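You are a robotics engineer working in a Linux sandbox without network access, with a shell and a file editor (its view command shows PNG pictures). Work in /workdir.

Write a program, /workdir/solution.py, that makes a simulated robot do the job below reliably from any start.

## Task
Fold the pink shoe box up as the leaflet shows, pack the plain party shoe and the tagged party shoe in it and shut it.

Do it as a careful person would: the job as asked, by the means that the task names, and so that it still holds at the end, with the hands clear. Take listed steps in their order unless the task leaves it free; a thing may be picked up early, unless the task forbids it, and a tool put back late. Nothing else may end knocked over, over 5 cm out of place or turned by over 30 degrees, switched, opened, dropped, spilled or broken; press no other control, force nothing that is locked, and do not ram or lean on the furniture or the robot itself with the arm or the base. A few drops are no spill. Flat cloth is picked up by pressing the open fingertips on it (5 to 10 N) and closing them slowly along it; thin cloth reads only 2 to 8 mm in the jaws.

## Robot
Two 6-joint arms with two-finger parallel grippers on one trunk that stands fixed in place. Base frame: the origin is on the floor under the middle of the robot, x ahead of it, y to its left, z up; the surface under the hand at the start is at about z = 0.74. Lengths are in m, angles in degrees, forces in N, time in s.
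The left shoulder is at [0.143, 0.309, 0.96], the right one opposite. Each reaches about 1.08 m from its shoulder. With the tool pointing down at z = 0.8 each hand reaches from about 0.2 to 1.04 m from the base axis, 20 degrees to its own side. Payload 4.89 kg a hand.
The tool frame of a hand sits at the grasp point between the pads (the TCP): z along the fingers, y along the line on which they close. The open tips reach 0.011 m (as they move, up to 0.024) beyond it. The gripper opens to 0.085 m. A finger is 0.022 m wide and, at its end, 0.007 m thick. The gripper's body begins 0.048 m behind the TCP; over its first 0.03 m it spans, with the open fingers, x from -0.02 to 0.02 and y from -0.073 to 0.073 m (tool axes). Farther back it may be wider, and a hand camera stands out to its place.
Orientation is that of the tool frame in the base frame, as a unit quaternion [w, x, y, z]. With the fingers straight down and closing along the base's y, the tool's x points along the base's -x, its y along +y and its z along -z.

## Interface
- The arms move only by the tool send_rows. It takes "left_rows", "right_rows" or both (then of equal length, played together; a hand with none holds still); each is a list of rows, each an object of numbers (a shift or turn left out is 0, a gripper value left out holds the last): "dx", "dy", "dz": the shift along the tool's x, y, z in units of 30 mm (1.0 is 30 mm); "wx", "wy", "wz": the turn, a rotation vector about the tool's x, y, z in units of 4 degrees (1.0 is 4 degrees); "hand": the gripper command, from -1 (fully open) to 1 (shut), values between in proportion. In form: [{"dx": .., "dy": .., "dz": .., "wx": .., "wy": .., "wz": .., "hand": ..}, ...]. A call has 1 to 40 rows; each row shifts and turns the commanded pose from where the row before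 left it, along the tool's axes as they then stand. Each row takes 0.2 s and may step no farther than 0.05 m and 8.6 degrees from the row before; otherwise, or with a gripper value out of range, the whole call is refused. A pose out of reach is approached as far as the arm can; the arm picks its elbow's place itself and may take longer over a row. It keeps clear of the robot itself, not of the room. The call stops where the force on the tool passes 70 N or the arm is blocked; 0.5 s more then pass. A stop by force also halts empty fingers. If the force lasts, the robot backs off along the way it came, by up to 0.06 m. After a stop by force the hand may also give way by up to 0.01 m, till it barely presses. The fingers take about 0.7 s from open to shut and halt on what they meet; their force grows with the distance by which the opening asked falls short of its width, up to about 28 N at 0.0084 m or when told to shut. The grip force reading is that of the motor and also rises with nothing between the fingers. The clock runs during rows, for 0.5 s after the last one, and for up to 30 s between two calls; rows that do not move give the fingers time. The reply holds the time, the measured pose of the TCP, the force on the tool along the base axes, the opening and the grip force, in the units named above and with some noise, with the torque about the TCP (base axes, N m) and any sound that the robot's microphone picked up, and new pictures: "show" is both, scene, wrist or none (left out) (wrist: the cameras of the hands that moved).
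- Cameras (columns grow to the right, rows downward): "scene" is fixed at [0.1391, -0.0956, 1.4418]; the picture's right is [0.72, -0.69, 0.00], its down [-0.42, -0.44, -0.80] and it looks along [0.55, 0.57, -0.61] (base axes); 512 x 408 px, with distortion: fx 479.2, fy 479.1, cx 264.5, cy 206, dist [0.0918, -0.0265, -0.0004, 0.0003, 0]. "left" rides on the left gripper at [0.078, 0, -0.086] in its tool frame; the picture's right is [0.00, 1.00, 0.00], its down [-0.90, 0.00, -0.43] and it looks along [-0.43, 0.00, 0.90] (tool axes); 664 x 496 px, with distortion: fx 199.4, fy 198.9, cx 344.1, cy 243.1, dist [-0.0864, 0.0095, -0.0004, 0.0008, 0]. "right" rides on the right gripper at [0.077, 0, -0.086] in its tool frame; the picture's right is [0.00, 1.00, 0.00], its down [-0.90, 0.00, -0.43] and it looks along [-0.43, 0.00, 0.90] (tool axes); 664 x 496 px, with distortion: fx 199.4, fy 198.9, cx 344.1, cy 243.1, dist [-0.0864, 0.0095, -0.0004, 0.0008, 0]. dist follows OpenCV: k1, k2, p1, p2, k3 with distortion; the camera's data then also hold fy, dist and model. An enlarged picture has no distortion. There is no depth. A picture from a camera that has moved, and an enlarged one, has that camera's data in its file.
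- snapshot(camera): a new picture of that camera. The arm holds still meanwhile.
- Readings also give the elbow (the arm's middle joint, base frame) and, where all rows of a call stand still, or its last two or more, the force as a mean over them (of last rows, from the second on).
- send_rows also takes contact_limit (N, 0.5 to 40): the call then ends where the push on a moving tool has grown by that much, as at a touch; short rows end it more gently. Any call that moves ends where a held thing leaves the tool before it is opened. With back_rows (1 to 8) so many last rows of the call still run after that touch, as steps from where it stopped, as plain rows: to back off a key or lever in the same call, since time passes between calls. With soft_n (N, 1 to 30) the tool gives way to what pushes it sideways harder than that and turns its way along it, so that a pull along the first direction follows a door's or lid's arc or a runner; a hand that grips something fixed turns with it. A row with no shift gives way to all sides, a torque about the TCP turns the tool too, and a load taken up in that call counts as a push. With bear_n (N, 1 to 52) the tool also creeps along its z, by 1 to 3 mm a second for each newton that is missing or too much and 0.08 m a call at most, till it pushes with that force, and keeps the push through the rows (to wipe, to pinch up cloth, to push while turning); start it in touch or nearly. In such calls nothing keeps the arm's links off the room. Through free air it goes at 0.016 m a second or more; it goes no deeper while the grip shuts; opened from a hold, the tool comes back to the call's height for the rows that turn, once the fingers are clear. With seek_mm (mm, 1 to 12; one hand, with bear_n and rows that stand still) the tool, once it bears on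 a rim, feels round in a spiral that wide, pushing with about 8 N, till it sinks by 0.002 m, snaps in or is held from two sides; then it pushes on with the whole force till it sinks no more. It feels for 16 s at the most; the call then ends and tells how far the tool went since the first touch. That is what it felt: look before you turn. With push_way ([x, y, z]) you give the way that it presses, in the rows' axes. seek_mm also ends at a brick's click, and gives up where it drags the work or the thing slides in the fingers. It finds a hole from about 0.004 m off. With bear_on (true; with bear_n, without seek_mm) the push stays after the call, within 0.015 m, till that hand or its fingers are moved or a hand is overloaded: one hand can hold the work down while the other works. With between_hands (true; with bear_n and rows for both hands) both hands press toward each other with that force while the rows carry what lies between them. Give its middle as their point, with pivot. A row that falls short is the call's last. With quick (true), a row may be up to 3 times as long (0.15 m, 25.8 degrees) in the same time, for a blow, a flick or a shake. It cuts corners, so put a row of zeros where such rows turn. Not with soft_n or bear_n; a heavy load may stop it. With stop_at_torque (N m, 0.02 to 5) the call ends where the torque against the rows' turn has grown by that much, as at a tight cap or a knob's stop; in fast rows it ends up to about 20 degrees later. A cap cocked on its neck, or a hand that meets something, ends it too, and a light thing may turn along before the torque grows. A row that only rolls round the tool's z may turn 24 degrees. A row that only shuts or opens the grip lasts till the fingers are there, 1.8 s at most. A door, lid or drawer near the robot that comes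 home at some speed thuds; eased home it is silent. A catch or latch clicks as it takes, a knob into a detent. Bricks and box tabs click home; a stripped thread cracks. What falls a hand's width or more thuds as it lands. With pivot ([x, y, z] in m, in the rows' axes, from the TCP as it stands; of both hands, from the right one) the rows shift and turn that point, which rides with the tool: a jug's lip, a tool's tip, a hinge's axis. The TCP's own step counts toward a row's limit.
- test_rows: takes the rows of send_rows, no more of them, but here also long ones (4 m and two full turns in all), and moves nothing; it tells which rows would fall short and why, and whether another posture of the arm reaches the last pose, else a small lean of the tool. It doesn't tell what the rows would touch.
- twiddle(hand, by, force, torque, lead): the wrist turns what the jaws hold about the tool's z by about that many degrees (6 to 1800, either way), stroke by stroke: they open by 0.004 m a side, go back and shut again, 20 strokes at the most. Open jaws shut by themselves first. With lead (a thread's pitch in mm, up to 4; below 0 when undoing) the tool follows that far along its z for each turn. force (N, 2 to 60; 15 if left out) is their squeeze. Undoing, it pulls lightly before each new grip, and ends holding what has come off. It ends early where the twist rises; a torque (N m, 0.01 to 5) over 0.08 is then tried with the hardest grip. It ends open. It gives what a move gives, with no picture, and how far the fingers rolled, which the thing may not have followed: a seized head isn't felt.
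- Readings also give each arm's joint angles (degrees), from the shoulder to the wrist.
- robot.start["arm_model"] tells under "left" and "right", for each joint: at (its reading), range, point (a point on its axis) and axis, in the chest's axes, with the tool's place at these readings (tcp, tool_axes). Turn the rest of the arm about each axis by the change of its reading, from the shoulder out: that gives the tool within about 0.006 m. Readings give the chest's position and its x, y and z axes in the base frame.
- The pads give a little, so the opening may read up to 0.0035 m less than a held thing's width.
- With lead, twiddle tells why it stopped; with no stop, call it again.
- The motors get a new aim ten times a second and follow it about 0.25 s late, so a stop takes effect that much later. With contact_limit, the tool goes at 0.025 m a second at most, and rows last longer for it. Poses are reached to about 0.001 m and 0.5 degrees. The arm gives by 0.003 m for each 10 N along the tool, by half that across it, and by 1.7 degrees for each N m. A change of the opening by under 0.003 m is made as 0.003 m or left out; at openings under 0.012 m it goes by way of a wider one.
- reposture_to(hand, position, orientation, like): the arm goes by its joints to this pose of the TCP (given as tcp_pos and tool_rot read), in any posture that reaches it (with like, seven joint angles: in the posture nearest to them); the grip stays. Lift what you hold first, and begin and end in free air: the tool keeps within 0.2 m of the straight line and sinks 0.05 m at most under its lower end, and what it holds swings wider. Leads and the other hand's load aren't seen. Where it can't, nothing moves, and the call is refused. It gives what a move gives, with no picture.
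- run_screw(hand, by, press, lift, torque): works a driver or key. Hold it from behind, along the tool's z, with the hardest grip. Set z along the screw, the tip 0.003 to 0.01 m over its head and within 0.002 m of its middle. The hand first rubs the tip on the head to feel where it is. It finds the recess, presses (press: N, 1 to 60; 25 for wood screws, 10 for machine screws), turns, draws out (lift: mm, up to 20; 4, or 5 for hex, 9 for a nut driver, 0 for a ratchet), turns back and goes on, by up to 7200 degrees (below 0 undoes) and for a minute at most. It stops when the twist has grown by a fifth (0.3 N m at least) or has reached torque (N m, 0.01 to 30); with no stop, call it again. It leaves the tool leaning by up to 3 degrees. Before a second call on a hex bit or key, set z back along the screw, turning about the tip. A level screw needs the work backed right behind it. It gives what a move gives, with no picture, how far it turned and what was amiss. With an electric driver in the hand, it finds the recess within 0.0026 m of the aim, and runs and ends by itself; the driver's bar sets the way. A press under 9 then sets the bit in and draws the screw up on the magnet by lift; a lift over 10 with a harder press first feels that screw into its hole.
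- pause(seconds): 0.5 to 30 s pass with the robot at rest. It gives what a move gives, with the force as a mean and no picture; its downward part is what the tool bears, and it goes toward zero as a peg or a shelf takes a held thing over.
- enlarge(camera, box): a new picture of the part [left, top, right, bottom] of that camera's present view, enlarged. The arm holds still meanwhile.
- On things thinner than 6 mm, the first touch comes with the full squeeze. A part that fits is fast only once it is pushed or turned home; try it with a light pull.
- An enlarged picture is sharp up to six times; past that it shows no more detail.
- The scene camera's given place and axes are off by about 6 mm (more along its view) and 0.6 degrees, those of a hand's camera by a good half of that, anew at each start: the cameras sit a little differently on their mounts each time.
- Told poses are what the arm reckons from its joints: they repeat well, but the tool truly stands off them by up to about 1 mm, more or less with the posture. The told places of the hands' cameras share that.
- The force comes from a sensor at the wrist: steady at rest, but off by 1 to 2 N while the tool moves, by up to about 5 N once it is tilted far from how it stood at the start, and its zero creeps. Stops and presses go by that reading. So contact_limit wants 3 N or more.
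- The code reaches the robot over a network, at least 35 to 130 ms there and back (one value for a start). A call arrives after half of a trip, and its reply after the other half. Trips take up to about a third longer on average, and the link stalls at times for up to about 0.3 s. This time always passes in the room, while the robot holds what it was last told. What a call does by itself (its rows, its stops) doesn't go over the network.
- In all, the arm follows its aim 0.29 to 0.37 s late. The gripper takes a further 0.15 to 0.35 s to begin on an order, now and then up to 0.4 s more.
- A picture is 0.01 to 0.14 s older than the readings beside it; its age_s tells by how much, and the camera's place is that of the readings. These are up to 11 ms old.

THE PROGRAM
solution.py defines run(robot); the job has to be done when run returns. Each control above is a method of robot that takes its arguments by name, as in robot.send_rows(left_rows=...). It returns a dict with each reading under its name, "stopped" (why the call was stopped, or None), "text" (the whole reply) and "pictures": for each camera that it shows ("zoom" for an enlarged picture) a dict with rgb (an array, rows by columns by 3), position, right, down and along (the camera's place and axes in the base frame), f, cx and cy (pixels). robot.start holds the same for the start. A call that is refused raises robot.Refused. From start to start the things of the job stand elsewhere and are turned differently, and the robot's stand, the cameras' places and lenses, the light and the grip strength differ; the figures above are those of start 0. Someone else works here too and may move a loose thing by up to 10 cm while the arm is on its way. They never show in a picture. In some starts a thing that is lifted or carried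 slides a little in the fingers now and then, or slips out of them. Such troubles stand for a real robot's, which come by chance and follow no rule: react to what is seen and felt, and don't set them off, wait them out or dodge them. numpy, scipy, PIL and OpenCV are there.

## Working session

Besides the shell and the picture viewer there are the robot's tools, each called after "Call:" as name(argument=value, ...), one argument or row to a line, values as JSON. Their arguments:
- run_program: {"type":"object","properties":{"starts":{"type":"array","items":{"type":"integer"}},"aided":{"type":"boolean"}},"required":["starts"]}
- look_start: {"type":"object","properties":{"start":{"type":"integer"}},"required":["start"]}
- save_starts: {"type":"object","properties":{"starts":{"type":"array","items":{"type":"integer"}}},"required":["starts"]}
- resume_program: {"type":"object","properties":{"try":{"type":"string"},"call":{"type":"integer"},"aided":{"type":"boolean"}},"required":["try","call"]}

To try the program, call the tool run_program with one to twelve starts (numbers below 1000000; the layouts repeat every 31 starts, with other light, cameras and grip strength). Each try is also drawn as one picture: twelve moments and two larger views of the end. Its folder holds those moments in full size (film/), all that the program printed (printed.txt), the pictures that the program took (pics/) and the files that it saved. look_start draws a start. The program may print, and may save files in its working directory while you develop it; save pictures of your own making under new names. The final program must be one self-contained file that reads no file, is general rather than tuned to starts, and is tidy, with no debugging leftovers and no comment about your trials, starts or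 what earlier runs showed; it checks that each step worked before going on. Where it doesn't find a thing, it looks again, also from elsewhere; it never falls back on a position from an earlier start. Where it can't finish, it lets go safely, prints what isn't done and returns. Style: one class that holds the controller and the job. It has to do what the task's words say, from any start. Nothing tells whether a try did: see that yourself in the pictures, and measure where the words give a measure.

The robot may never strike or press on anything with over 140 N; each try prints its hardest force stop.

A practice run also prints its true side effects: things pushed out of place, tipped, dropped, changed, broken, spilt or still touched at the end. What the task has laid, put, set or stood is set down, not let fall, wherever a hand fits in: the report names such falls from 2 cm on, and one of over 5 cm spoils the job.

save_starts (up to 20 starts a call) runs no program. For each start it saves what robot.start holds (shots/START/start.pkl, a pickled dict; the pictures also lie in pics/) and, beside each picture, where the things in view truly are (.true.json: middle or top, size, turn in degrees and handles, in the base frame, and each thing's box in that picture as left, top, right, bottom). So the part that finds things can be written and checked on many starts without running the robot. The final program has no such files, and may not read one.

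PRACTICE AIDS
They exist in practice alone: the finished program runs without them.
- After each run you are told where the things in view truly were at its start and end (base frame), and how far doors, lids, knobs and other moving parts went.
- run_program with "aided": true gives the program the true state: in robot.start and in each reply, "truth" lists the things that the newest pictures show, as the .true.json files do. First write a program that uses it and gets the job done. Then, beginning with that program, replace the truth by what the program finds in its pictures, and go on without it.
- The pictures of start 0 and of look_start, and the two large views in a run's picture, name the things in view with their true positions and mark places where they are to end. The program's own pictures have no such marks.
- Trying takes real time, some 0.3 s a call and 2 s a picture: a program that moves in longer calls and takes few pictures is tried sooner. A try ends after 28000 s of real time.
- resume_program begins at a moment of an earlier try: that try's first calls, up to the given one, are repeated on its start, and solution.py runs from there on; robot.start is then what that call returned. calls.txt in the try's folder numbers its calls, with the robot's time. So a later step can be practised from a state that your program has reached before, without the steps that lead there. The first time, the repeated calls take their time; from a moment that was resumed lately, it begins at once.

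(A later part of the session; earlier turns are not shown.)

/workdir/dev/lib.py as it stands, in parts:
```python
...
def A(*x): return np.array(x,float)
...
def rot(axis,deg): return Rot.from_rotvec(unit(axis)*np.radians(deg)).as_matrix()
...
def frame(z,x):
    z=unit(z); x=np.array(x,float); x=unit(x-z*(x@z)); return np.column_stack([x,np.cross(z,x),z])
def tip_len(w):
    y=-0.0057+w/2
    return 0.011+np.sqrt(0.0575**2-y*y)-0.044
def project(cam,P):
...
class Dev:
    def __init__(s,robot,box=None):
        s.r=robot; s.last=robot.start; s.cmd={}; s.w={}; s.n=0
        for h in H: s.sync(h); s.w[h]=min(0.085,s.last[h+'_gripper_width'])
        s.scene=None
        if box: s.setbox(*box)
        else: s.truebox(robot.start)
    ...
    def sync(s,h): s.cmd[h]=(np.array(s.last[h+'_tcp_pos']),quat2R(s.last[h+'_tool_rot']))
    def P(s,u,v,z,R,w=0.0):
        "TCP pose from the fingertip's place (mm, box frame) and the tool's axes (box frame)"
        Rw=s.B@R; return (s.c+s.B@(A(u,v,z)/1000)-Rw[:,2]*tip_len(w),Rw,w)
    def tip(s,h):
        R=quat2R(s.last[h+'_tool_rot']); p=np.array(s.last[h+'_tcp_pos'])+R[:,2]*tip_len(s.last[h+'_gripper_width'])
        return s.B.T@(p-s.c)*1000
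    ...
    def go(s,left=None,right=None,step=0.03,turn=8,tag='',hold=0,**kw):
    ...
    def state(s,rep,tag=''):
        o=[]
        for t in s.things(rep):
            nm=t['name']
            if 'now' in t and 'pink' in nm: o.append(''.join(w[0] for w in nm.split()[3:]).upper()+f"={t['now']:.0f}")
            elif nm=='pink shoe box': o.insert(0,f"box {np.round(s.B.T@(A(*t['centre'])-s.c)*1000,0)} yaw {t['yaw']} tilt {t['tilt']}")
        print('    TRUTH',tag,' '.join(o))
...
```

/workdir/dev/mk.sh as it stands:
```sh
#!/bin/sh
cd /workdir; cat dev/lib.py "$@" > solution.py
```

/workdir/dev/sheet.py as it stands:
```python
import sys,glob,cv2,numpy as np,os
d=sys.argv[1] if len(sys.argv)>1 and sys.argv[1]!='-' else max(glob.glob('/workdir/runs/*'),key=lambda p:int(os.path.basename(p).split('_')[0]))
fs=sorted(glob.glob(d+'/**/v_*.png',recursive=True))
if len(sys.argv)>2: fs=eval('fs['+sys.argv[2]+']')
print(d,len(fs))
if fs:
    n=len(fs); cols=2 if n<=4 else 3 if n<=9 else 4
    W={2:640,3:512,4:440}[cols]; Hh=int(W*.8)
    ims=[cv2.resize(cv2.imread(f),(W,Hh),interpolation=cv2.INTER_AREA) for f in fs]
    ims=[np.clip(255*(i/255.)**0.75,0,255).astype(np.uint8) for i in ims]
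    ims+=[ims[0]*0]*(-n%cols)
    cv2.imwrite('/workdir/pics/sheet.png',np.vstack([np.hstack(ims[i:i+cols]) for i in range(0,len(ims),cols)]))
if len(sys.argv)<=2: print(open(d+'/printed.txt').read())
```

Call:
run_program(
  starts=[10],
  aided=true,
)

```text
start 10: the program ran to its end; ended at 22 s after 18 calls; force stops 0; side effects: shoebox is still touched; picture: runs/003_start10/film.png
truly, at the start (base frame, m): pink shoe box middle [0.659, -0.012, 0.741], turned -126.0 degrees; plain party shoe middle [0.974, 0.12, 0.76], turned -64.0 degrees; pink shoe box inside top [0.663, -0.014, 0.743], turned -126.0 degrees; tagged party shoe middle [0.6, -0.288, 0.76], turned -12.0 degrees; pink shoe box left front ear middle [0.657, 0.157, 0.741], turned to -0.0 degrees (shut 90.0, open 0.0); pink shoe box right back ear middle [0.661, -0.18, 0.741], turned to 0.0 degrees (shut 90.0, open 0.0); pink shoe box right lid wing middle [0.753, -0.227, 0.741], turned to 0.0 degrees (shut 90.0, open 0.0); pink shoe box left inner wall middle [0.781, 0.159, 0.741], turned to 0.0 degrees (shut 90.0, open 0.0); pink shoe box left wall top middle [0.761, 0.131, 0.741], turned to 0.0 degrees (shut 90.0, open 0.0); pink shoe box right inner wall middle [0.538, -0.182, 0.741], turned to 0.0 degrees (shut 90.0, open 0.0); pink shoe box right wall top middle [0.558, -0.154, 0.741], turned to 0.0 degrees (shut 90.0, open 0.0); pink shoe box left outer wall middle [0.741, 0.102, 0.741], turned to 0.0 degrees (shut 90.0, open 0.0); pink shoe box right outer wall middle [0.578, -0.126, 0.741], turned to 0.0 degrees (shut 90.0, open 0.0); pink shoe box front wall middle [0.578, 0.047, 0.741], turned to 0.0 degrees (shut 90.0, open 0.0); pink shoe box back wall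 middle [0.741, -0.07, 0.741], turned to -0.0 degrees (shut 90.0, open 0.0); pink shoe box lid middle [0.822, -0.128, 0.741], turned to -0.0 degrees (shut 90.0, open 0.0)
truly, at the end (base frame, m): pink shoe box middle [0.659, -0.012, 0.741], turned -126.0 degrees; plain party shoe middle [0.974, 0.12, 0.76], turned -64.0 degrees; pink shoe box inside top [0.663, -0.014, 0.743], turned -126.0 degrees; tagged party shoe middle [0.6, -0.288, 0.76], turned -12.0 degrees; pink shoe box front wall middle [0.578, 0.047, 0.741], turned to 0.0 degrees (shut 90.0, open 0.0); pink shoe box right outer wall middle [0.578, -0.126, 0.741], turned to 0.0 degrees (shut 90.0, open 0.0); pink shoe box back wall middle [0.741, -0.07, 0.741], turned to -0.0 degrees (shut 90.0, open 0.0); pink shoe box right back ear middle [0.661, -0.18, 0.741], turned to 0.0 degrees (shut 90.0, open 0.0); pink shoe box left front ear middle [0.658, 0.157, 0.741], turned to -0.0 degrees (shut 90.0, open 0.0); pink shoe box right wall top middle [0.558, -0.154, 0.741], turned to -0.0 degrees (shut 90.0, open 0.0); pink shoe box right front ear middle [0.5, -0.065, 0.741], turned to 0.0 degrees (shut 90.0, open 0.0); pink shoe box right inner wall middle [0.538, -0.182, 0.741], turned to 0.0 degrees (shut 90.0, open 0.0); pink shoe box left outer wall middle [0.741, 0.102, 0.741], turned to -0.0 degrees (shut 90.0, open 0.0); pink shoe box lid middle [0.822, -0.127, 0.741], turned to 0.0 degrees (shut 90.0, open 0.0); pink shoe box left wall top middle [0.761, 0.131, 0.741], turned to 0.0 degrees (shut 90.0, open 0.0); pink shoe box left back ear middle [0.819, 0.041, 0.741], turned to 0.0 degrees (shut 90.0, open 0.0)
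truly, parts that move: pink shoe box left front ear turns from 90 (shut) to 0 (open) degrees: -0 at the start, -0 to -0 on the way, -0 at the end; pink shoe box right back ear turns from 90 (shut) to 0 (open) degrees: 0 at the start, 0 to 0 on the way, 0 at the end; pink shoe box right lid wing turns from 90 (shut) to 0 (open) degrees: 0 at the start, 0 to 0 on the way, 0 at the end; pink shoe box left inner wall turns from 90 (shut) to 0 (open) degrees: 0 at the start, 0 to 0 on the way, 0 at the end; pink shoe box left wall top turns from 90 (shut) to 0 (open) degrees: 0 at the start, 0 to 0 on the way, 0 at the end; pink shoe box right inner wall turns from 90 (shut) to 0 (open) degrees: 0 at the start, 0 to 0 on the way, 0 at the end; pink shoe box right wall top turns from 90 (shut) to 0 (open) degrees: 0 at the start, 0 to 0 on the way, -0 at the end; pink shoe box left outer wall turns from 90 (shut) to 0 (open) degrees: 0 at the start, 0 to 0 on the way, -0 at the end
nt angles: [17.4, 31.1, 0.0, 115.9, 156.5, 86.8, 71.7]
left_elbow: [0.2669, 0.348, 1.3239]
right_tcp_pos: [0.6388, -0.0744, 0.7653]
right_tool_rot: [0.079, 0.298, 0.919, 0.246]
right_force: [-0.3, -0.6, 0.7]
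right_ft_torque: [0.03, -0.12, 0.09]
right_gripper_width: 0.0
right_gripper_force: 32.7
right_joint angles: [12.3, 40.5, 0.0, 112.0, 175.7, 70.4, 52.2]
right_elbow: [0.3279, -0.355, 1.2831]
right joints allow a turn about the tool's z of: [120.0, -220.0]
chest position: [-0.0001, 0.0001, 0.96]
chest axes: [[1.0, 0.0, 0.0], [0.0, 1.0, 0.0], [0.0, 0.0, 1.0]]
stopped in row 9 (right hand): the force on the tool changed by as much as was asked; the commanded pose now lies on the row's line, as far along as the tool got
[4] 7.3 still | r tip [ 20.3 -50.3   4.3] F [ 0.4 -0.8  1.1] w 0.0 err [0. 0. 0.]
[5] 9.5 touch | l tip [-145.6   39.8   -0. ] F [0.1 0.7 0.9] w 0.0 err [0. 0. 0.] STOP stopped in row 8 (left hand): the force on the tool changed by as much as was asked; the commanded pose now lies on the row's line, as far along as the tool got
[6] 10.8 still | l tip [-145.5   39.8   -0. ] F [-0.2  0.5  0.8] w 0.0 err [ 0.1 -0.   0. ]
[7] 12.1 press | l tip [-145.4   39.8   -0.1] F [-0.3  0.4  3.1] w 0.0 err [ 0.1 -0.   0.9]
[8] 13.4 press | l tip [-145.5   39.8   -0.1] F [-1.   0.7  5.6] w 0.0 err [0.1 0.1 1.9]
[9] 14.7 press | l tip [-145.5   39.8   -0.1] F [-1.6  0.6  7.9] w 0.0 err [0.1 0.1 2.9]
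[10] 16.0 ease | l tip [-145.5   39.8   -0.1] F [-0.7  0.3  5.5] w 0.0 err [0.1 0.1 1.9]
[11] 17.4 ease | l tip [-145.4   39.8   -0.1] F [-0.1  0.5  3.4] w 0.0 err [ 0.1 -0.   0.9]
[12] 18.7 ease | l tip [-145.6   39.8   -0. ] F [0.  0.5 0.5] w 0.0 err [0. 0. 0.]
[13] 20.0 ease | l tip [-145.3   39.7    0.8] F [0.2 0.5 0.6] w 0.0 err [ 0.3 -0.1 -0.2]
[14] 21.3 ease | l tip [-145.3   39.8    1.8] F [-0.2  0.4  0.3] w 0.0 err [ 0.3 -0.  -0.2]
[14] 21.3 both | l tip [-145.3   39.8    1.8] F [-0.2  0.4  0.3] w 0.0 err [ 0.3 -0.  -0.2] | r tip [ 20.2 -50.3   4.4] F [ 0.5 -1.   0.4] w 0.0 err [-0.1 -0.1  0.1]
    TRUTH a box [0. 0. 1.] yaw -126.0 tilt 0 FW=0 ROW=0 BW=-0 RBE=0 LFE=-0 RWT=-0 RFE=0 RIW=0 LOW=-0 RLW=0 L=0 LWT=0
    TRUTH l box [0. 0. 1.] yaw -126.0 tilt 0 FW=0 ROW=0 BW=-0 RBE=0 LFE=-0 RWT=-0 RFE=0 RIW=0 LOW=-0 RLW=0 L=0 LWT=0
    TRUTH r box [0. 0. 1.] yaw -126.0 tilt 0 FW=0 ROW=0 BW=-0 RBE=0 LFE=-0 RWT=-0 RFE=0 RIW=0 LOW=-0 RLW=0 L=0 LWT=0
    TRUTH b box [0. 0. 1.] yaw -126.0 tilt 0 FW=0 ROW=0 BW=-0 RBE=0 LFE=-0 RWT=-0 RFE=0 RIW=0 LOW=-0 RLW=0 L=0 LWT=0
```

```bash
cd /workdir; python3 dev/sheet.py
```

```text
/workdir/runs/003_start10 4
<class 'list'> [ 0.659 -0.012  0.74 ] [[ 0.809   0.5878  0.    ]
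 [-0.5878  0.809   0.    ]
 [ 0.      0.      1.    ]]
[1] 2.5 above | l tip [-145.5   40.4   59.6] F [-0.4  0.5  0.1] w 0.0 err [-0.6  0.3 -0.4] | r tip [ 19.6 -50.4  60.1] F [ 0.2 -1.5 -0.3] w 0.0 err [-0.3 -0.4  0.1]
clock: 2.5
left_tcp_pos: [0.5615, 0.1087, 0.8234]
left_tool_rot: [0.041, -0.453, 0.887, -0.079]
left_force: [0.0, 0.6, 0.1]
left_ft_torque: [-0.09, -0.01, 0.0]
left_gripper_width: 0.0
left_gripper_force: 35.4
left_joint angles: [17.4, 25.1, 0.0, 114.9, 149.6, 86.8, 71.7]
left_elbow: [0.2301, 0.36, 1.345]
right_tcp_pos: [0.6382, -0.0741, 0.8211]
right_tool_rot: [0.079, 0.298, 0.919, 0.246]
right_force: [-0.7, -1.3, -0.3]
right_ft_torque: [0.12, -0.13, 0.11]
right_gripper_width: 0.0
right_gripper_force: 32.9
right_joint angles: [12.3, 33.5, 0.0, 111.9, 168.6, 70.6, 52.3]
right_elbow: [0.2879, -0.3629, 1.3142]
left joints allow a turn about the tool's z of: [240.0, -100.0]
right joints allow a turn about the tool's z of: [120.0, -220.0]
chest position: [0.0, 0.0001, 0.96]
chest axes: [[1.0, 0.0, -0.0001], [0.0, 1.0, 0.0], [0.0001, 0.0, 1.0]]
[2] 3.6  | l tip [-145.5   39.5    9.7] F [-0.1  0.8  0.7] w 0.0 err [-0.5 -0.5 -0.3] | r tip [ 19.9 -50.3  15.1] F [ 0.5 -1.6 -0.8] w 0.0 err [-0.  -0.3  0.1]
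[3] 6.0 touch | r tip [ 20.3 -50.3   4.3] F [ 0.1 -0.7  0.7] w 0.0 err [0. 0. 0.] STOP stopped in row 9 (right hand): the force on the tool changed by as much as was asked; the commanded pose now lies on the row's line, as far along as the tool got
clock: 6.0
left_tcp_pos: [0.5611, 0.1081, 0.7737]
left_tool_rot: [0.04, -0.452, 0.888, -0.078]
left_force: [0.1, 0.7, 0.6]
left_ft_torque: [-0.09, 0.03, 0.0]
left_gripper_width: 0.0
left_gripper_force: 35.1
left_joint angles: [17.4, 31.1, 0.0, 115.9, 156.5, 86.8, 71.7]
left_elbow: [0.2669, 0.348, 1.3239]
right_tcp_pos: [0.6388, -0.0744, 0.7653]
right_tool_rot: [0.079, 0.298, 0.919, 0.246]
right_force: [-0.3, -0.6, 0.7]
right_ft_torque: [0.03, -0.12, 0.09]
right_gripper_width: 0.0
right_gripper_force: 32.7
right_joint angles: [12.3, 40.5, 0.0, 112.0, 175.7, 70.4, 52.2]
right_elbow: [0.3279, -0.355, 1.2831]
right joints allow a turn about the tool's z of: [120.0, -220.0]
chest position: [-0.0001, 0.0001, 0.96]
chest axes: [[1.0, 0.0, 0.0], [0.0, 1.0, 0.0], [0.0, 0.0, 1.0]]
stopped in row 9 (right hand): the force on the tool changed by as much as was asked; the commanded pose now lies on the row's line, as far along as the tool got
[4] 7.3 still | r tip [ 20.3 -50.3   4.3] F [ 0.4 -0.8  1.1] w 0.0 err [0. 0. 0.]
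[5] 9.5 touch | l tip [-145.6   39.8   -0. ] F [0.1 0.7 0.9] w 0.0 err [0. 0. 0.] STOP stopped in row 8 (left hand): the force on the tool changed by as much as was asked; the commanded pose now lies on the row's line, as far along as the tool got
[6] 10.8 still | l tip [-145.5   39.8   -0. ] F [-0.2  0.5  0.8] w 0.0 err [ 0.1 -0.   0. ]
[7] 12.1 press | l tip [-145.4   39.8   -0.1] F [-0.3  0.4  3.1] w 0.0 err [ 0.1 -0.   0.9]
[8] 13.4 press | l tip [-145.5   39.8   -0.1] F [-1.   0.7  5.6] w 0.0 err [0.1 0.1 1.9]
[9] 14.7 press | l tip [-145.5   39.8   -0.1] F [-1.6  0.6  7.9] w 0.0 err [0.1 0.1 2.9]
[10] 16.0 ease | l tip [-145.5   39.8   -0.1] F [-0.7  0.3  5.5] w 0.0 err [0.1 0.1 1.9]
[11] 17.4 ease | l tip [-145.4   39.8   -0.1] F [-0.1  0.5  3.4] w 0.0 err [ 0.1 -0.   0.9]
[12] 18.7 ease | l tip [-145.6   39.8   -0. ] F [0.  0.5 0.5] w 0.0 err [0. 0. 0.]
[13] 20.0 ease | l tip [-145.3   39.7    0.8] F [0.2 0.5 0.6] w 0.0 err [ 0.3 -0.1 -0.2]
[14] 21.3 ease | l tip [-145.3   39.8    1.8] F [-0.2  0.4  0.3] w 0.0 err [ 0.3 -0.  -0.2]
[14] 21.3 both | l tip [-145.3   39.8    1.8] F [-0.2  0.4  0.3] w 0.0 err [ 0.3 -0.  -0.2] | r tip [ 20.2 -50.3   4.4] F [ 0.5 -1.   0.4] w 0.0 err [-0.1 -0.1  0.1]
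    TRUTH a box [0. 0. 1.] yaw -126.0 tilt 0 FW=0 ROW=0 BW=-0 RBE=0 LFE=-0 RWT=-0 RFE=0 RIW=0 LOW=-0 RLW=0 L=0 LWT=0
    TRUTH l box [0. 0. 1.] yaw -126.0 tilt 0 FW=0 ROW=0 BW=-0 RBE=0 LFE=-0 RWT=-0 RFE=0 RIW=0 LOW=-0 RLW=0 L=0 LWT=0
    TRUTH r box [0. 0. 1.] yaw -126.0 tilt 0 FW=0 ROW=0 BW=-0 RBE=0 LFE=-0 RWT=-0 RFE=0 RIW=0 LOW=-0 RLW=0 L=0 LWT=0
    TRUTH b box [0. 0. 1.] yaw -126.0 tilt 0 FW=0 ROW=0 BW=-0 RBE=0 LFE=-0 RWT=-0 RFE=0 RIW=0 LOW=-0 RLW=0 L=0 LWT=0
```

View /workdir/pics/sheet.png

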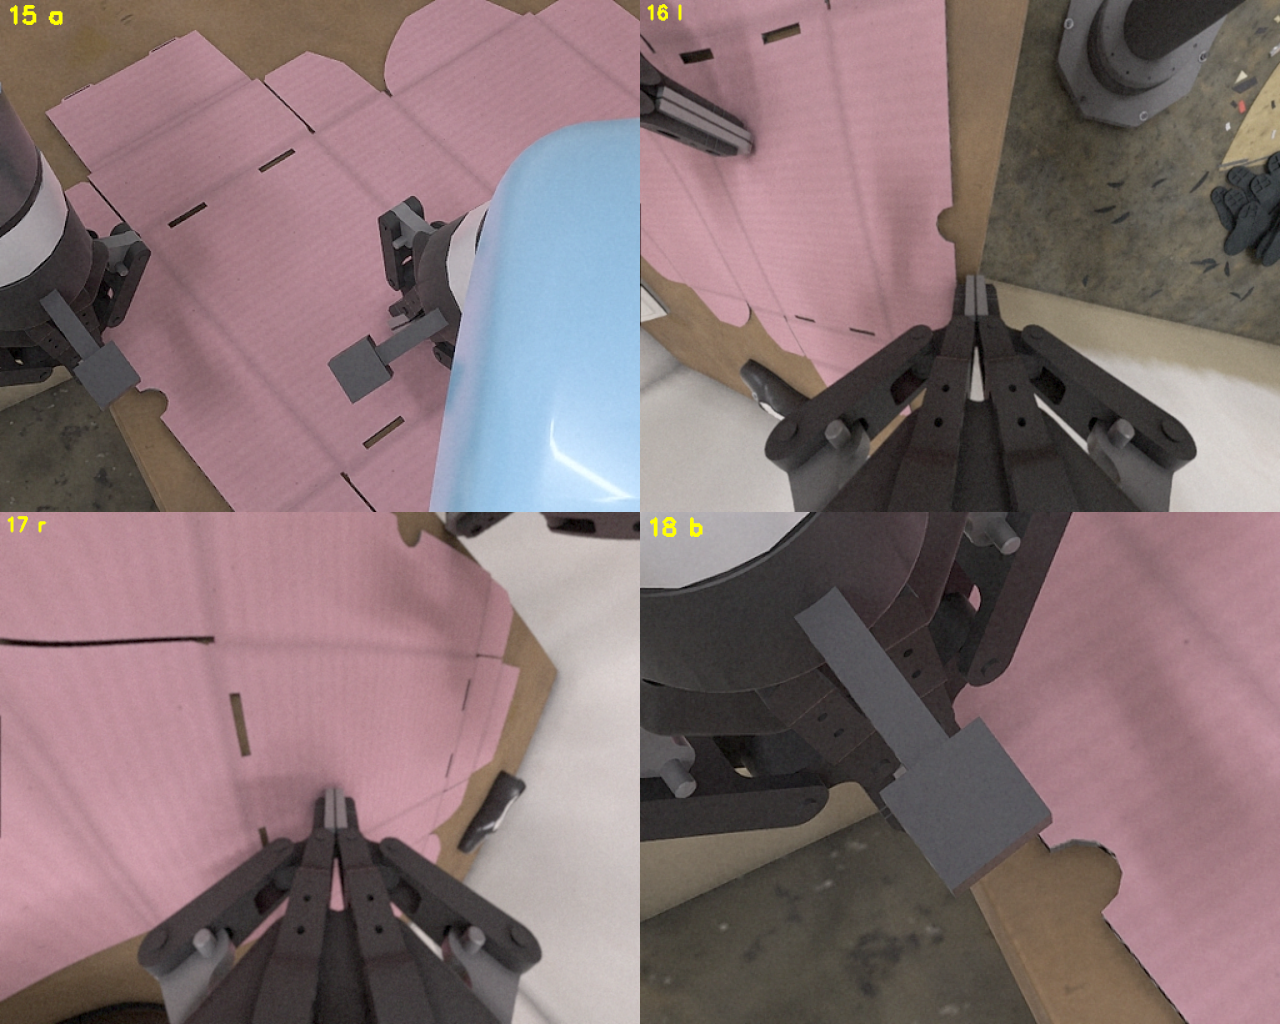

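```bash
cd /workdir; cat > dev/e2.py <<'E'
def run(robot):
    d=Dev(robot)
    D=A(0,0,-1)
    import builtins
    def touch(h,u,v,R,w=0,tag=''):
        say=d.say; d.say=lambda *a:None
        d.go(**{h:d.P(u,v,30,R,w)},hold=2); d.go(**{h:d.P(u,v,12,R,w)})
        d.go(**{h:d.P(u,v,-8,R,w)},contact_limit=4,step=0.002)
        p,Rr=d.cmd[h]; d.go(**{h:(p-A(0,0,0.001),Rr,w)},hold=2)
        d.say=say; d.say(tag,[h]); d.say=lambda *a:None
        d.go(**{h:d.P(u,v,30,R,w)}); d.say=say
    for t in (0,15,30,45,60):
        touch('right',-10,-262,frame(rot([1,0,0],t)@D,[-1,0,0]),tag=f'about x {t}')
    touch('right',-10,-200,frame(D,[-1,0,0]),tag='card')
    for t in (15,30,45):
        touch('right',-10,-262,frame(rot([0,1,0],-t)@D,[-1,0,0]),tag=f'about y {t}')
    touch('right',-10,-265,frame(D,[0,-1,0]),w=0.006,tag=f'w6')
    touch('right',-10,-265,frame(D,[0,-1,0]),w=0.04,tag=f'w40')
    touch('right',-10,-265,frame(D,[0,-1,0]),w=0.085,tag=f'w85')
    RR=frame(rot([1,0,0],30)@D,[-1,0,0])
    RL=frame(rot([0,1,0],-5)@D,[0,-1,0])
    d.go(left=d.P(-145,40,60,RL),right=d.P(20,-50,60,RR),tag='above')
    d.go(right=d.P(20,-50,10,RR),left=d.P(-145,40,5,RL))
    d.go(right=d.P(20,-50,-3,RR),left=d.P(-145,40,0,RL),step=0.003)
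    for u in (-142,-140,-139,-138,-137):
        d.go(left=d.P(u,40,0,RL),hold=2,tag=f'u{u}')
E
dev/mk.sh dev/e2.py
```

```text
(no output)
```

Call:
run_program(
  starts=[10],
  aided=true,
)

```text
start 10: the program ran to its end; ended at 99 s after 68 calls; force stops 0; side effects: shoebox is still touched; shoebox front is still touched; picture: runs/004_start10/film.png
truly, at the start (base frame, m): pink shoe box middle [0.659, -0.012, 0.741], turned -126.0 degrees; plain party shoe middle [0.974, 0.12, 0.76], turned -64.0 degrees; pink shoe box inside top [0.663, -0.014, 0.743], turned -126.0 degrees; tagged party shoe middle [0.6, -0.288, 0.76], turned -12.0 degrees; pink shoe box left front ear middle [0.657, 0.157, 0.741], turned to -0.0 degrees (shut 90.0, open 0.0); pink shoe box right back ear middle [0.661, -0.18, 0.741], turned to 0.0 degrees (shut 90.0, open 0.0); pink shoe box right lid wing middle [0.753, -0.227, 0.741], turned to 0.0 degrees (shut 90.0, open 0.0); pink shoe box left inner wall middle [0.781, 0.159, 0.741], turned to 0.0 degrees (shut 90.0, open 0.0); pink shoe box left wall top middle [0.761, 0.131, 0.741], turned to 0.0 degrees (shut 90.0, open 0.0); pink shoe box right inner wall middle [0.538, -0.182, 0.741], turned to 0.0 degrees (shut 90.0, open 0.0); pink shoe box right wall top middle [0.558, -0.154, 0.741], turned to 0.0 degrees (shut 90.0, open 0.0); pink shoe box left outer wall middle [0.741, 0.102, 0.741], turned to 0.0 degrees (shut 90.0, open 0.0); pink shoe box right outer wall middle [0.578, -0.126, 0.741], turned to 0.0 degrees (shut 90.0, open 0.0); pink shoe box front wall middle [0.578, 0.047, 0.741], turned to 0.0 degrees (shut 90.0, open 0.0); pink shoe box back wall middle [0.741, -0.07, 0.741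], turned to -0.0 degrees (shut 90.0, open 0.0); pink shoe box lid middle [0.822, -0.128, 0.741], turned to -0.0 degrees (shut 90.0, open 0.0)
truly, at the end (base frame, m): pink shoe box middle [0.659, -0.012, 0.741], turned -126.0 degrees; plain party shoe middle [0.974, 0.12, 0.76], turned -64.0 degrees; pink shoe box inside top [0.663, -0.014, 0.743], turned -126.0 degrees; tagged party shoe middle [0.6, -0.29, 0.76], turned -11.0 degrees; pink shoe box front wall middle [0.578, 0.047, 0.742], turned to 0.0 degrees (shut 90.0, open 0.0); pink shoe box right outer wall middle [0.578, -0.126, 0.742], turned to 0.0 degrees (shut 90.0, open 0.0); pink shoe box back wall middle [0.741, -0.07, 0.741], turned to 0.0 degrees (shut 90.0, open 0.0); pink shoe box left front ear middle [0.658, 0.157, 0.742], turned to -0.0 degrees (shut 90.0, open 0.0); pink shoe box right back ear middle [0.661, -0.18, 0.741], turned to 0.0 degrees (shut 90.0, open 0.0); pink shoe box right wall top middle [0.558, -0.154, 0.742], turned to -0.0 degrees (shut 90.0, open 0.0); pink shoe box right front ear middle [0.5, -0.065, 0.742], turned to 0.0 degrees (shut 90.0, open 0.0); pink shoe box right inner wall middle [0.538, -0.182, 0.742], turned to 0.0 degrees (shut 90.0, open 0.0); pink shoe box left outer wall middle [0.741, 0.102, 0.741], turned to 0.0 degrees (shut 90.0, open 0.0); pink shoe box right lid wing middle [0.753, -0.227, 0.741], turned to 0.0 degrees (shut 90.0, open 0.0); pink shoe box lid middle [0.822, -0.127, 0.742], turned to -0.0 degrees (shut 90.0, open 0.0); pink shoe box left wall top middle [0.761, 0.131, 0.742], turned to -0.0 degrees (shut 90.0, open 0.0)
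truly, parts that move: pink shoe box left front ear turns from 90 (shut) to 0 (open) degrees: -0 at the start, -0 to -0 on the way, -0 at the end; pink shoe box right back ear turns from 90 (shut) to 0 (open) degrees: 0 at the start, 0 to 0 on the way, 0 at the end; pink shoe box right lid wing turns from 90 (shut) to 0 (open) degrees: 0 at the start, 0 to 0 on the way, 0 at the end; pink shoe box left inner wall turns from 90 (shut) to 0 (open) degrees: 0 at the start, 0 to 0 on the way, 0 at the end; pink shoe box left wall top turns from 90 (shut) to 0 (open) degrees: 0 at the start, 0 to 0 on the way, -0 at the end; pink shoe box right inner wall turns from 90 (shut) to 0 (open) degrees: 0 at the start, 0 to 0 on the way, 0 at the end; pink shoe box right wall top turns from 90 (shut) to 0 (open) degrees: 0 at the start, 0 to 0 on the way, -0 at the end; pink shoe box left outer wall turns from 90 (shut) to 0 (open) degrees: 0 at the start, 0 to 0 on the way, 0 at the end
[4] 7.4 about x 0 | r tip [  -9.7 -262.1   -0.4] F [-0.4 -0.4  3.4] w 0.0 err [0. 0. 1.]
[9] 14.4 about x 15 | r tip [ -10.3 -262.1    0.5] F [-0.9 -0.6  2.7] w 0.0 err [-0.1 -0.1  1. ]
[14] 21.4 about x 30 | r tip [  -9.8 -261.9    1.5] F [ 0.7 -0.8  2.2] w 0.0 err [0.  0.  0.9]
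[19] 28.1 about x 45 | r tip [  -9.9 -261.9    2.5] F [ 0.2 -1.2  2.5] w 0.0 err [-0.1 -0.1  0.9]
[24] 34.1 about x 60 | r tip [ -10.3 -262.7    8.6] F [ 0.  -2.1  1.4] w 0.0 err [0.4 0.1 0.7]
[29] 42.1 card | r tip [  -9.5 -199.7    2.3] F [-0.9 -0.6  3. ] w 0.0 err [0.  0.  0.9]
[34] 49.0 about y 15 | r tip [ -10.3 -261.8    2.6] F [-0.3 -0.6  3.8] w 0.0 err [-0.1 -0.1  1. ]
[39] 55.3 about y 30 | r tip [ -10.6 -262.4    5.2] F [ 0.2 -0.7  3.5] w 0.0 err [0. 0. 1.]
[44] 61.5 about y 45 | r tip [  -9.8 -261.7    7.6] F [ 0.7 -0.8  3.6] w 0.0 err [-0.1  0.1  1. ]
[49] 70.6 w6 | r tip [  -9.6 -265.    -0.3] F [-0.8 -1.2  2.9] w 6.0 err [0. 0. 1.]
[54] 77.5 w40 | r tip [ -10.6 -264.7   -0.3] F [-0.1  0.3  3.4] w 40.0 err [-0.1 -0.1  1. ]
[59] 85.0 w85 | r tip [ -10.2 -265.2   -0.3] F [-0.9 -0.5  3.4] w 85.3 err [0.  0.  0.9]
[61] 89.2 above | l tip [-145.2   39.6   59.7] F [-0.1  0.2  0.3] w 0.0 err [-0.2 -0.3 -0.3] | r tip [ 19.9 -50.5  60.9] F [ 0.  -0.7 -0.6] w 0.0 err [-0.1 -0.5  0.8]
[62] 90.3  | l tip [-145.    40.1    5. ] F [ 0.1 -0.   0.9] w 0.0 err [-0.1  0.1 -0. ] | r tip [ 20.1 -50.4  10.9] F [ 0.3 -1.  -0.4] w 0.0 err [ 0.1 -0.6  0.8]
[63] 92.1  | l tip [-145.2   39.9   -0.2] F [0.2 0.2 0.6] w 0.0 err [-0.3 -0.1 -0.2] | r tip [ 20.4 -49.9   3.3] F [-1.1 -2.8 12. ] w 0.0 err [ 0.4 -0.2  6.1]
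[64] 93.4 u-142 | l tip [-142.5   39.9   -0. ] F [0.  0.3 0.3] w 0.0 err [-0.5 -0.1 -0. ]
[65] 94.7 u-140 | l tip [-140.1   40.3    0.3] F [-0.2  0.3  0.3] w 0.0 err [-0.1  0.3  0.3]
[66] 96.0 u-139 | l tip [-138.9   39.9   -0. ] F [-0.1  0.6  0.7] w 0.0 err [ 0.  -0.1 -0. ]
[67] 97.3 u-138 | l tip [-137.8   39.8   -0. ] F [-0.4  0.5  0.4] w 0.0 err [ 0.2 -0.2 -0. ]
[68] 98.6 u-137 | l tip [-137.8   39.9   -0. ] F [-0.4  0.5  0.4] w 0.0 err [-0.8 -0.2 -0. ]
```

```bash
cd /workdir; cat > dev/e3.py <<'E'
def run(robot):
    d=Dev(robot)
    D=A(0,0,-1)
    RR=frame(rot([1,0,0],30)@D,[-1,0,0])
    RL=frame(rot([0,1,0],-5)@D,[0,-1,0])
    d.go(left=d.P(-145,40,60,RL),right=d.P(20,-50,60,RR),tag='above')
    d.go(right=d.P(20,-50,10,RR),left=d.P(-145,40,5,RL))
    d.go(right=d.P(20,-50,-5,RR),left=d.P(-145,40,0,RL),step=0.003)
    for u in (-140,-138,-137,-136,-135,-134):
        d.go(left=d.P(u,40,0,RL),hold=2,tag=f'u{u}')
    def zoom(tag):
        c=robot.snapshot(camera='left')['pictures']['left']
        r=robot.enlarge(camera='left',box=[290,220,400,305]); d.n+=2; d.state(r,tag)
        cv2.imwrite(f'v_{d.n:03d}.png',r['pictures']['zoom']['rgb'][:,:,::-1])
    zoom('0')
    for a in (5,10,15,20,30,45):
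        t=np.radians(a); r=60
        d.go(left=d.P(-69-r*np.cos(t)-5,40,r*np.sin(t),RL),hold=2,step=0.003,tag=f'a{a}')
        if a in(10,20,45): zoom(str(a))
E
dev/mk.sh dev/e3.py
```

```text
(no output)
```

Call:
run_program(
  starts=[10],
  aided=true,
)

```text
start 10: the program ran to its end; ended at 25 s after 23 calls; force stops 0; side effects: shoebox is still touched; picture: runs/005_start10/film.png
truly, at the start (base frame, m): pink shoe box middle [0.659, -0.012, 0.741], turned -126.0 degrees; plain party shoe middle [0.974, 0.12, 0.76], turned -64.0 degrees; pink shoe box inside top [0.663, -0.014, 0.743], turned -126.0 degrees; tagged party shoe middle [0.6, -0.288, 0.76], turned -12.0 degrees; pink shoe box left front ear middle [0.657, 0.157, 0.741], turned to -0.0 degrees (shut 90.0, open 0.0); pink shoe box right back ear middle [0.661, -0.18, 0.741], turned to 0.0 degrees (shut 90.0, open 0.0); pink shoe box right lid wing middle [0.753, -0.227, 0.741], turned to 0.0 degrees (shut 90.0, open 0.0); pink shoe box left inner wall middle [0.781, 0.159, 0.741], turned to 0.0 degrees (shut 90.0, open 0.0); pink shoe box left wall top middle [0.761, 0.131, 0.741], turned to 0.0 degrees (shut 90.0, open 0.0); pink shoe box right inner wall middle [0.538, -0.182, 0.741], turned to 0.0 degrees (shut 90.0, open 0.0); pink shoe box right wall top middle [0.558, -0.154, 0.741], turned to 0.0 degrees (shut 90.0, open 0.0); pink shoe box left outer wall middle [0.741, 0.102, 0.741], turned to 0.0 degrees (shut 90.0, open 0.0); pink shoe box right outer wall middle [0.578, -0.126, 0.741], turned to 0.0 degrees (shut 90.0, open 0.0); pink shoe box front wall middle [0.578, 0.047, 0.741], turned to 0.0 degrees (shut 90.0, open 0.0); pink shoe box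 back wall middle [0.741, -0.07, 0.741], turned to -0.0 degrees (shut 90.0, open 0.0); pink shoe box lid middle [0.822, -0.128, 0.741], turned to -0.0 degrees (shut 90.0, open 0.0)
truly, at the end (base frame, m): pink shoe box middle [0.66, -0.011, 0.741], turned -125.0 degrees; plain party shoe middle [0.974, 0.12, 0.76], turned -64.0 degrees; pink shoe box inside top [0.663, -0.014, 0.743], turned -125.0 degrees; tagged party shoe middle [0.6, -0.288, 0.76], turned -12.0 degrees; pink shoe box front wall middle [0.578, 0.047, 0.742], turned to 0.0 degrees (shut 90.0, open 0.0); pink shoe box right outer wall middle [0.578, -0.125, 0.741], turned to 0.0 degrees (shut 90.0, open 0.0); pink shoe box back wall middle [0.742, -0.07, 0.741], turned to 0.0 degrees (shut 90.0, open 0.0); pink shoe box right back ear middle [0.661, -0.18, 0.741], turned to 0.0 degrees (shut 90.0, open 0.0); pink shoe box right wall top middle [0.558, -0.154, 0.742], turned to -0.0 degrees (shut 90.0, open 0.0); pink shoe box left front ear middle [0.658, 0.157, 0.742], turned to -0.0 degrees (shut 90.0, open 0.0); pink shoe box right front ear middle [0.5, -0.065, 0.742], turned to 0.0 degrees (shut 90.0, open 0.0); pink shoe box right inner wall middle [0.538, -0.182, 0.742], turned to -0.0 degrees (shut 90.0, open 0.0); pink shoe box left outer wall middle [0.741, 0.103, 0.741], turned to 0.0 degrees (shut 90.0, open 0.0); pink shoe box left wall top middle [0.761, 0.131, 0.742], turned to -0.0 degrees (shut 90.0, open 0.0); pink shoe box lid middle [0.822, -0.127, 0.742], turned to -0.0 degrees (shut 90.0, open 0.0); pink shoe box right lid wing middle [0.753, -0.227, 0.741], turned to 0.0 degrees (shut 90.0, open 0.0)
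truly, parts that move: pink shoe box left front ear turns from 90 (shut) to 0 (open) degrees: -0 at the start, -0 to -0 on the way, -0 at the end; pink shoe box right back ear turns from 90 (shut) to 0 (open) degrees: 0 at the start, 0 to 0 on the way, 0 at the end; pink shoe box right lid wing turns from 90 (shut) to 0 (open) degrees: 0 at the start, 0 to 0 on the way, 0 at the end; pink shoe box left inner wall turns from 90 (shut) to 0 (open) degrees: 0 at the start, 0 to 0 on the way, 0 at the end; pink shoe box left wall top turns from 90 (shut) to 0 (open) degrees: 0 at the start, 0 to 0 on the way, -0 at the end; pink shoe box right inner wall turns from 90 (shut) to 0 (open) degrees: 0 at the start, 0 to 0 on the way, -0 at the end; pink shoe box right wall top turns from 90 (shut) to 0 (open) degrees: 0 at the start, 0 to 0 on the way, -0 at the end; pink shoe box left outer wall turns from 90 (shut) to 0 (open) degrees: 0 at the start, 0 to 0 on the way, 0 at the end
[1] 2.5 above | l tip [-145.6   40.4   60. ] F [-0.3  0.5  0.2] w 0.0 err [-0.4  0.4 -0. ] | r tip [ 19.4 -49.6  60.7] F [ 0.2 -1.1 -0.3] w 0.0 err [-0.6  0.4  0.7]
[2] 3.6  | l tip [-145.2   40.4    5.5] F [-0.1  0.7  0.5] w 0.0 err [-0.1  0.4  0.5] | r tip [ 20.1 -49.8  10.1] F [ 0.2 -1.7 -1. ] w 0.0 err [0.  0.2 0.1]
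[3] 5.3  | l tip [-145.5   40.2    0.4] F [0.4 0.3 0.4] w 0.0 err [-0.4  0.2  0.4] | r tip [ 20.2 -49.8   3. ] F [-2.1 -3.6 17. ] w 0.0 err [ 0.2 -0.   7.9]
[4] 6.8 u-140 | l tip [-140.9   39.7    0.6] F [-0.4  0.3  0.2] w 0.0 err [-0.8 -0.3  0.6]
[5] 8.1 u-138 | l tip [-138.3   39.6    0.2] F [-0.3  0.2  0.3] w 0.0 err [-0.2 -0.4  0.2]
[6] 9.4 u-137 | l tip [-137.2   39.9    1.1] F [-0.7  0.3  1.6] w 0.0 err [-0.1 -0.1  1.1]
[7] 10.7 u-136 | l tip [-136.6   39.9    1.6] F [-2.6  0.5  3.9] w 0.0 err [-0.5 -0.2  1.6]
[8] 12.0 u-135 | l tip [-136.6   39.9    1.5] F [-2.5  0.3  3.8] w 0.0 err [-1.5 -0.2  1.5]
[9] 13.3 u-134 | l tip [-135.1   39.8    1.8] F [-2.8  0.6  4.9] w 0.0 err [-1.  -0.2  1.8]
    TRUTH 0 box [0. 1. 1.] yaw -126.0 tilt 0 FW=-0 ROW=0 BW=0 LFE=0 RBE=0 RWT=-0 RFE=0 RIW=-0 LOW=0 L=-0 RLW=0 LWT=-0
[12] 15.1 a5 | l tip [-134.4   40.2    5.6] F [-0.1  0.1  0.4] w 0.0 err [-0.5  0.2  0.3]
[13] 16.6 a10 | l tip [-133.7   40.2   10.3] F [-0.   0.2  0. ] w 0.0 err [-0.5  0.2 -0.1]
    TRUTH 10 box [0. 1. 1.] yaw -126.0 tilt 0 FW=0 ROW=0 BW=0 LFE=0 RBE=0 RWT=-0 RFE=0 RIW=-0 LOW=0 L=-0 RLW=0 LWT=-0
[16] 18.3 a15 | l tip [-132.6   39.9   15.7] F [-0.1  0.3 -0.3] w 0.0 err [-0.5 -0.1  0.1]
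[17] 19.8 a20 | l tip [-131.1   39.9   20.4] F [-0.3  0.2 -0.1] w 0.0 err [-0.6 -0.1 -0.1]
    TRUTH 20 box [0. 1. 1.] yaw -126.0 tilt 0 FW=0 ROW=0 BW=0 RBE=0 LFE=0 RWT=-0 RFE=0 RIW=-0 LOW=0 L=-0 RLW=0 LWT=-0
[20] 21.9 a30 | l tip [-126.6   40.2   30.7] F [-0.1  0.  -0.2] w 0.0 err [-0.5  0.2  0.7]
[21] 24.3 a45 | l tip [-116.9   40.2   43.2] F [-0.3  0.2  0. ] w 0.0 err [-0.4  0.2  0.7]
    TRUTH 45 box [0. 1. 1.] yaw -125.0 tilt 0 FW=0 ROW=0 BW=0 RBE=0 RWT=-0 LFE=-0 RFE=0 RIW=-0 LOW=0 LWT=-0 L=-0 RLW=0
```

```bash
cd /workdir; python3 dev/sheet.py - :
```

```text
/workdir/runs/005_start10 4
```

View /workdir/pics/sheet.png

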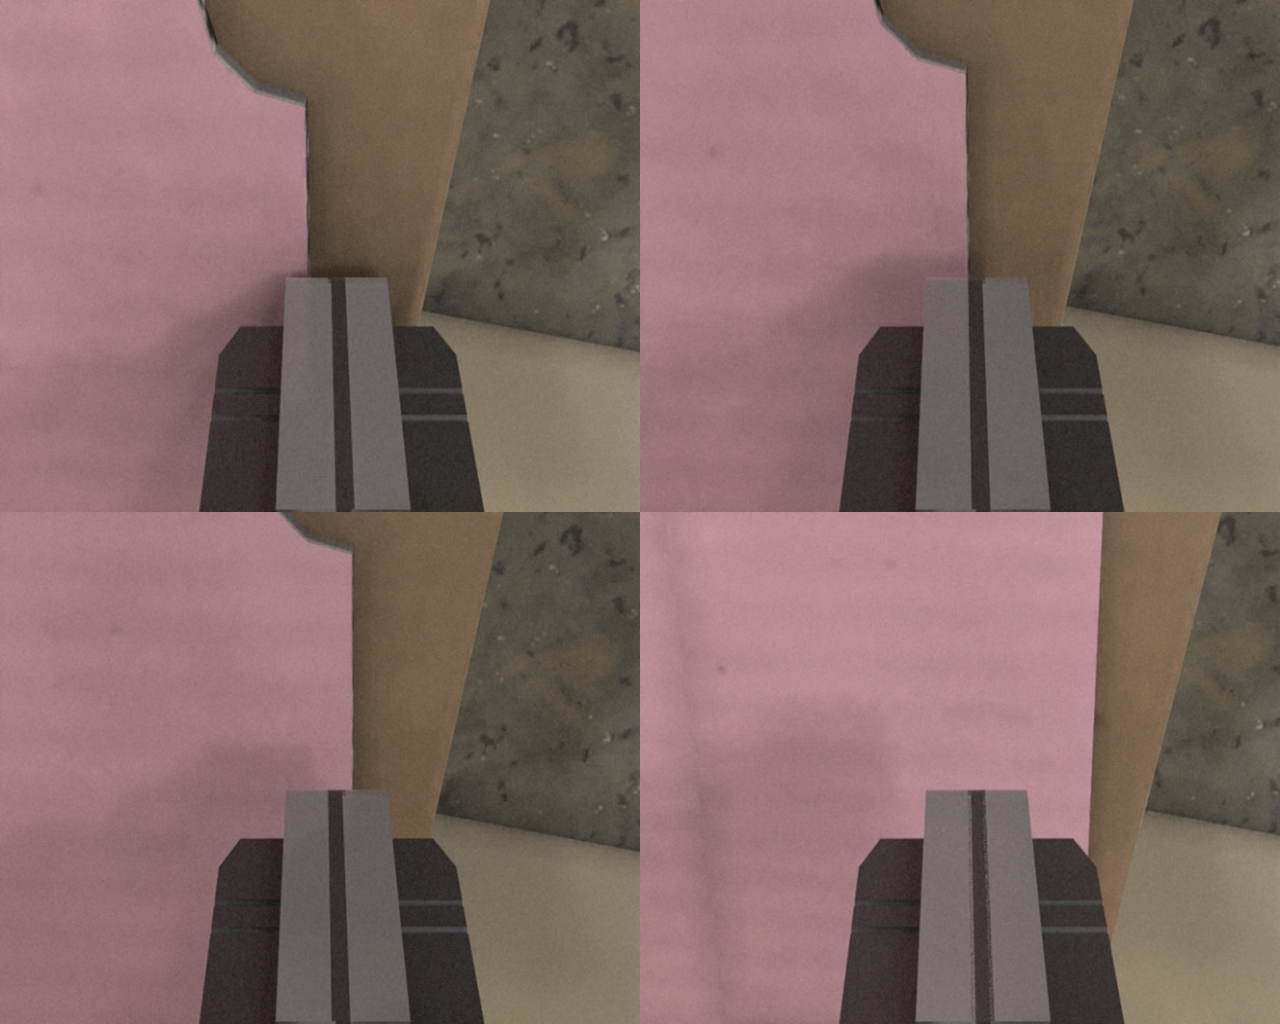

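```bash
cd /workdir; python3 - <<'E'
s=open('dev/lib.py').read()
s=s.replace("def P(s,u,v,z,R,w=0.0):","def P(s,u,v,z,R,w=0.0,off=(0,0,0)):")
s=s.replace("-Rw[:,2]*tip_len(w),Rw,w)","-Rw[:,2]*tip_len(w)-Rw@A(*off)/1000,Rw,w)")
s=s.replace("return 0.011+np.sqrt","return 0.0107+np.sqrt")
s=s.replace("""+R[:,2]*tip_len(s.last[h+'_gripper_width'])""","""+R[:,2]*tip_len(s.last[h+'_gripper_width'])+R@A(*s.off[h])/1000""")
s=s.replace("s.scene=None\n","s.scene=None; s.off={h:(0,0,0) for h in H}\n",1)
s+='''    def zoom(s,h,tag,box=(200,130,490,350)):
        r=s.r.enlarge(camera=h,box=list(box)); s.n+=1; s.state(r,tag)
        im=np.ascontiguousarray(r['pictures']['zoom']['rgb'][:,:,::-1]); cv2.putText(im,f'{s.n} {tag}',(5,18),0,0.6,(0,255,255),2)
        cv2.imwrite(f'v_{s.n:03d}.png',im); return r
D=A(0,0,-1)
'''
open('dev/lib.py','w').write(s)
E
cat > dev/e4.py <<'E'
def run(robot):
    d=Dev(robot)
    RR=frame(rot([1,0,0],30)@D,[-1,0,0])
    RL=frame(rot([0,1,0],-20)@D,[0,-1,0]); w=0.04; off=(0,20,0); d.off['left']=off
    L=lambda u,z:d.P(u,30,z,RL,w,off)
    d.go(left=L(-138,60),right=d.P(20,-30,60,RR),tag='above')
    d.go(right=d.P(20,-30,10,RR),left=L(-138,8))
    d.go(right=d.P(20,-30,-6,RR),step=0.003)
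    d.go(left=L(-138,-5),step=0.002,contact_limit=3,tag='touch')
    z0=d.tip('left')[2]
    for u in (-135,-133,-132,-131,-130,-129):
        d.go(left=L(u,z0-0.5),hold=2,tag=f'u{u}')
    d.zoom('left','0')
    for a in (3,6,10,15,20,30,45):
        t=np.radians(a); r=60
        d.go(left=L(-69-r*np.cos(t),z0+r*np.sin(t)),hold=2,step=0.003,tag=f'a{a}')
        if a in(10,20,45): d.zoom('left',str(a))
E
dev/mk.sh dev/e4.py
```

```text
(no output)
```

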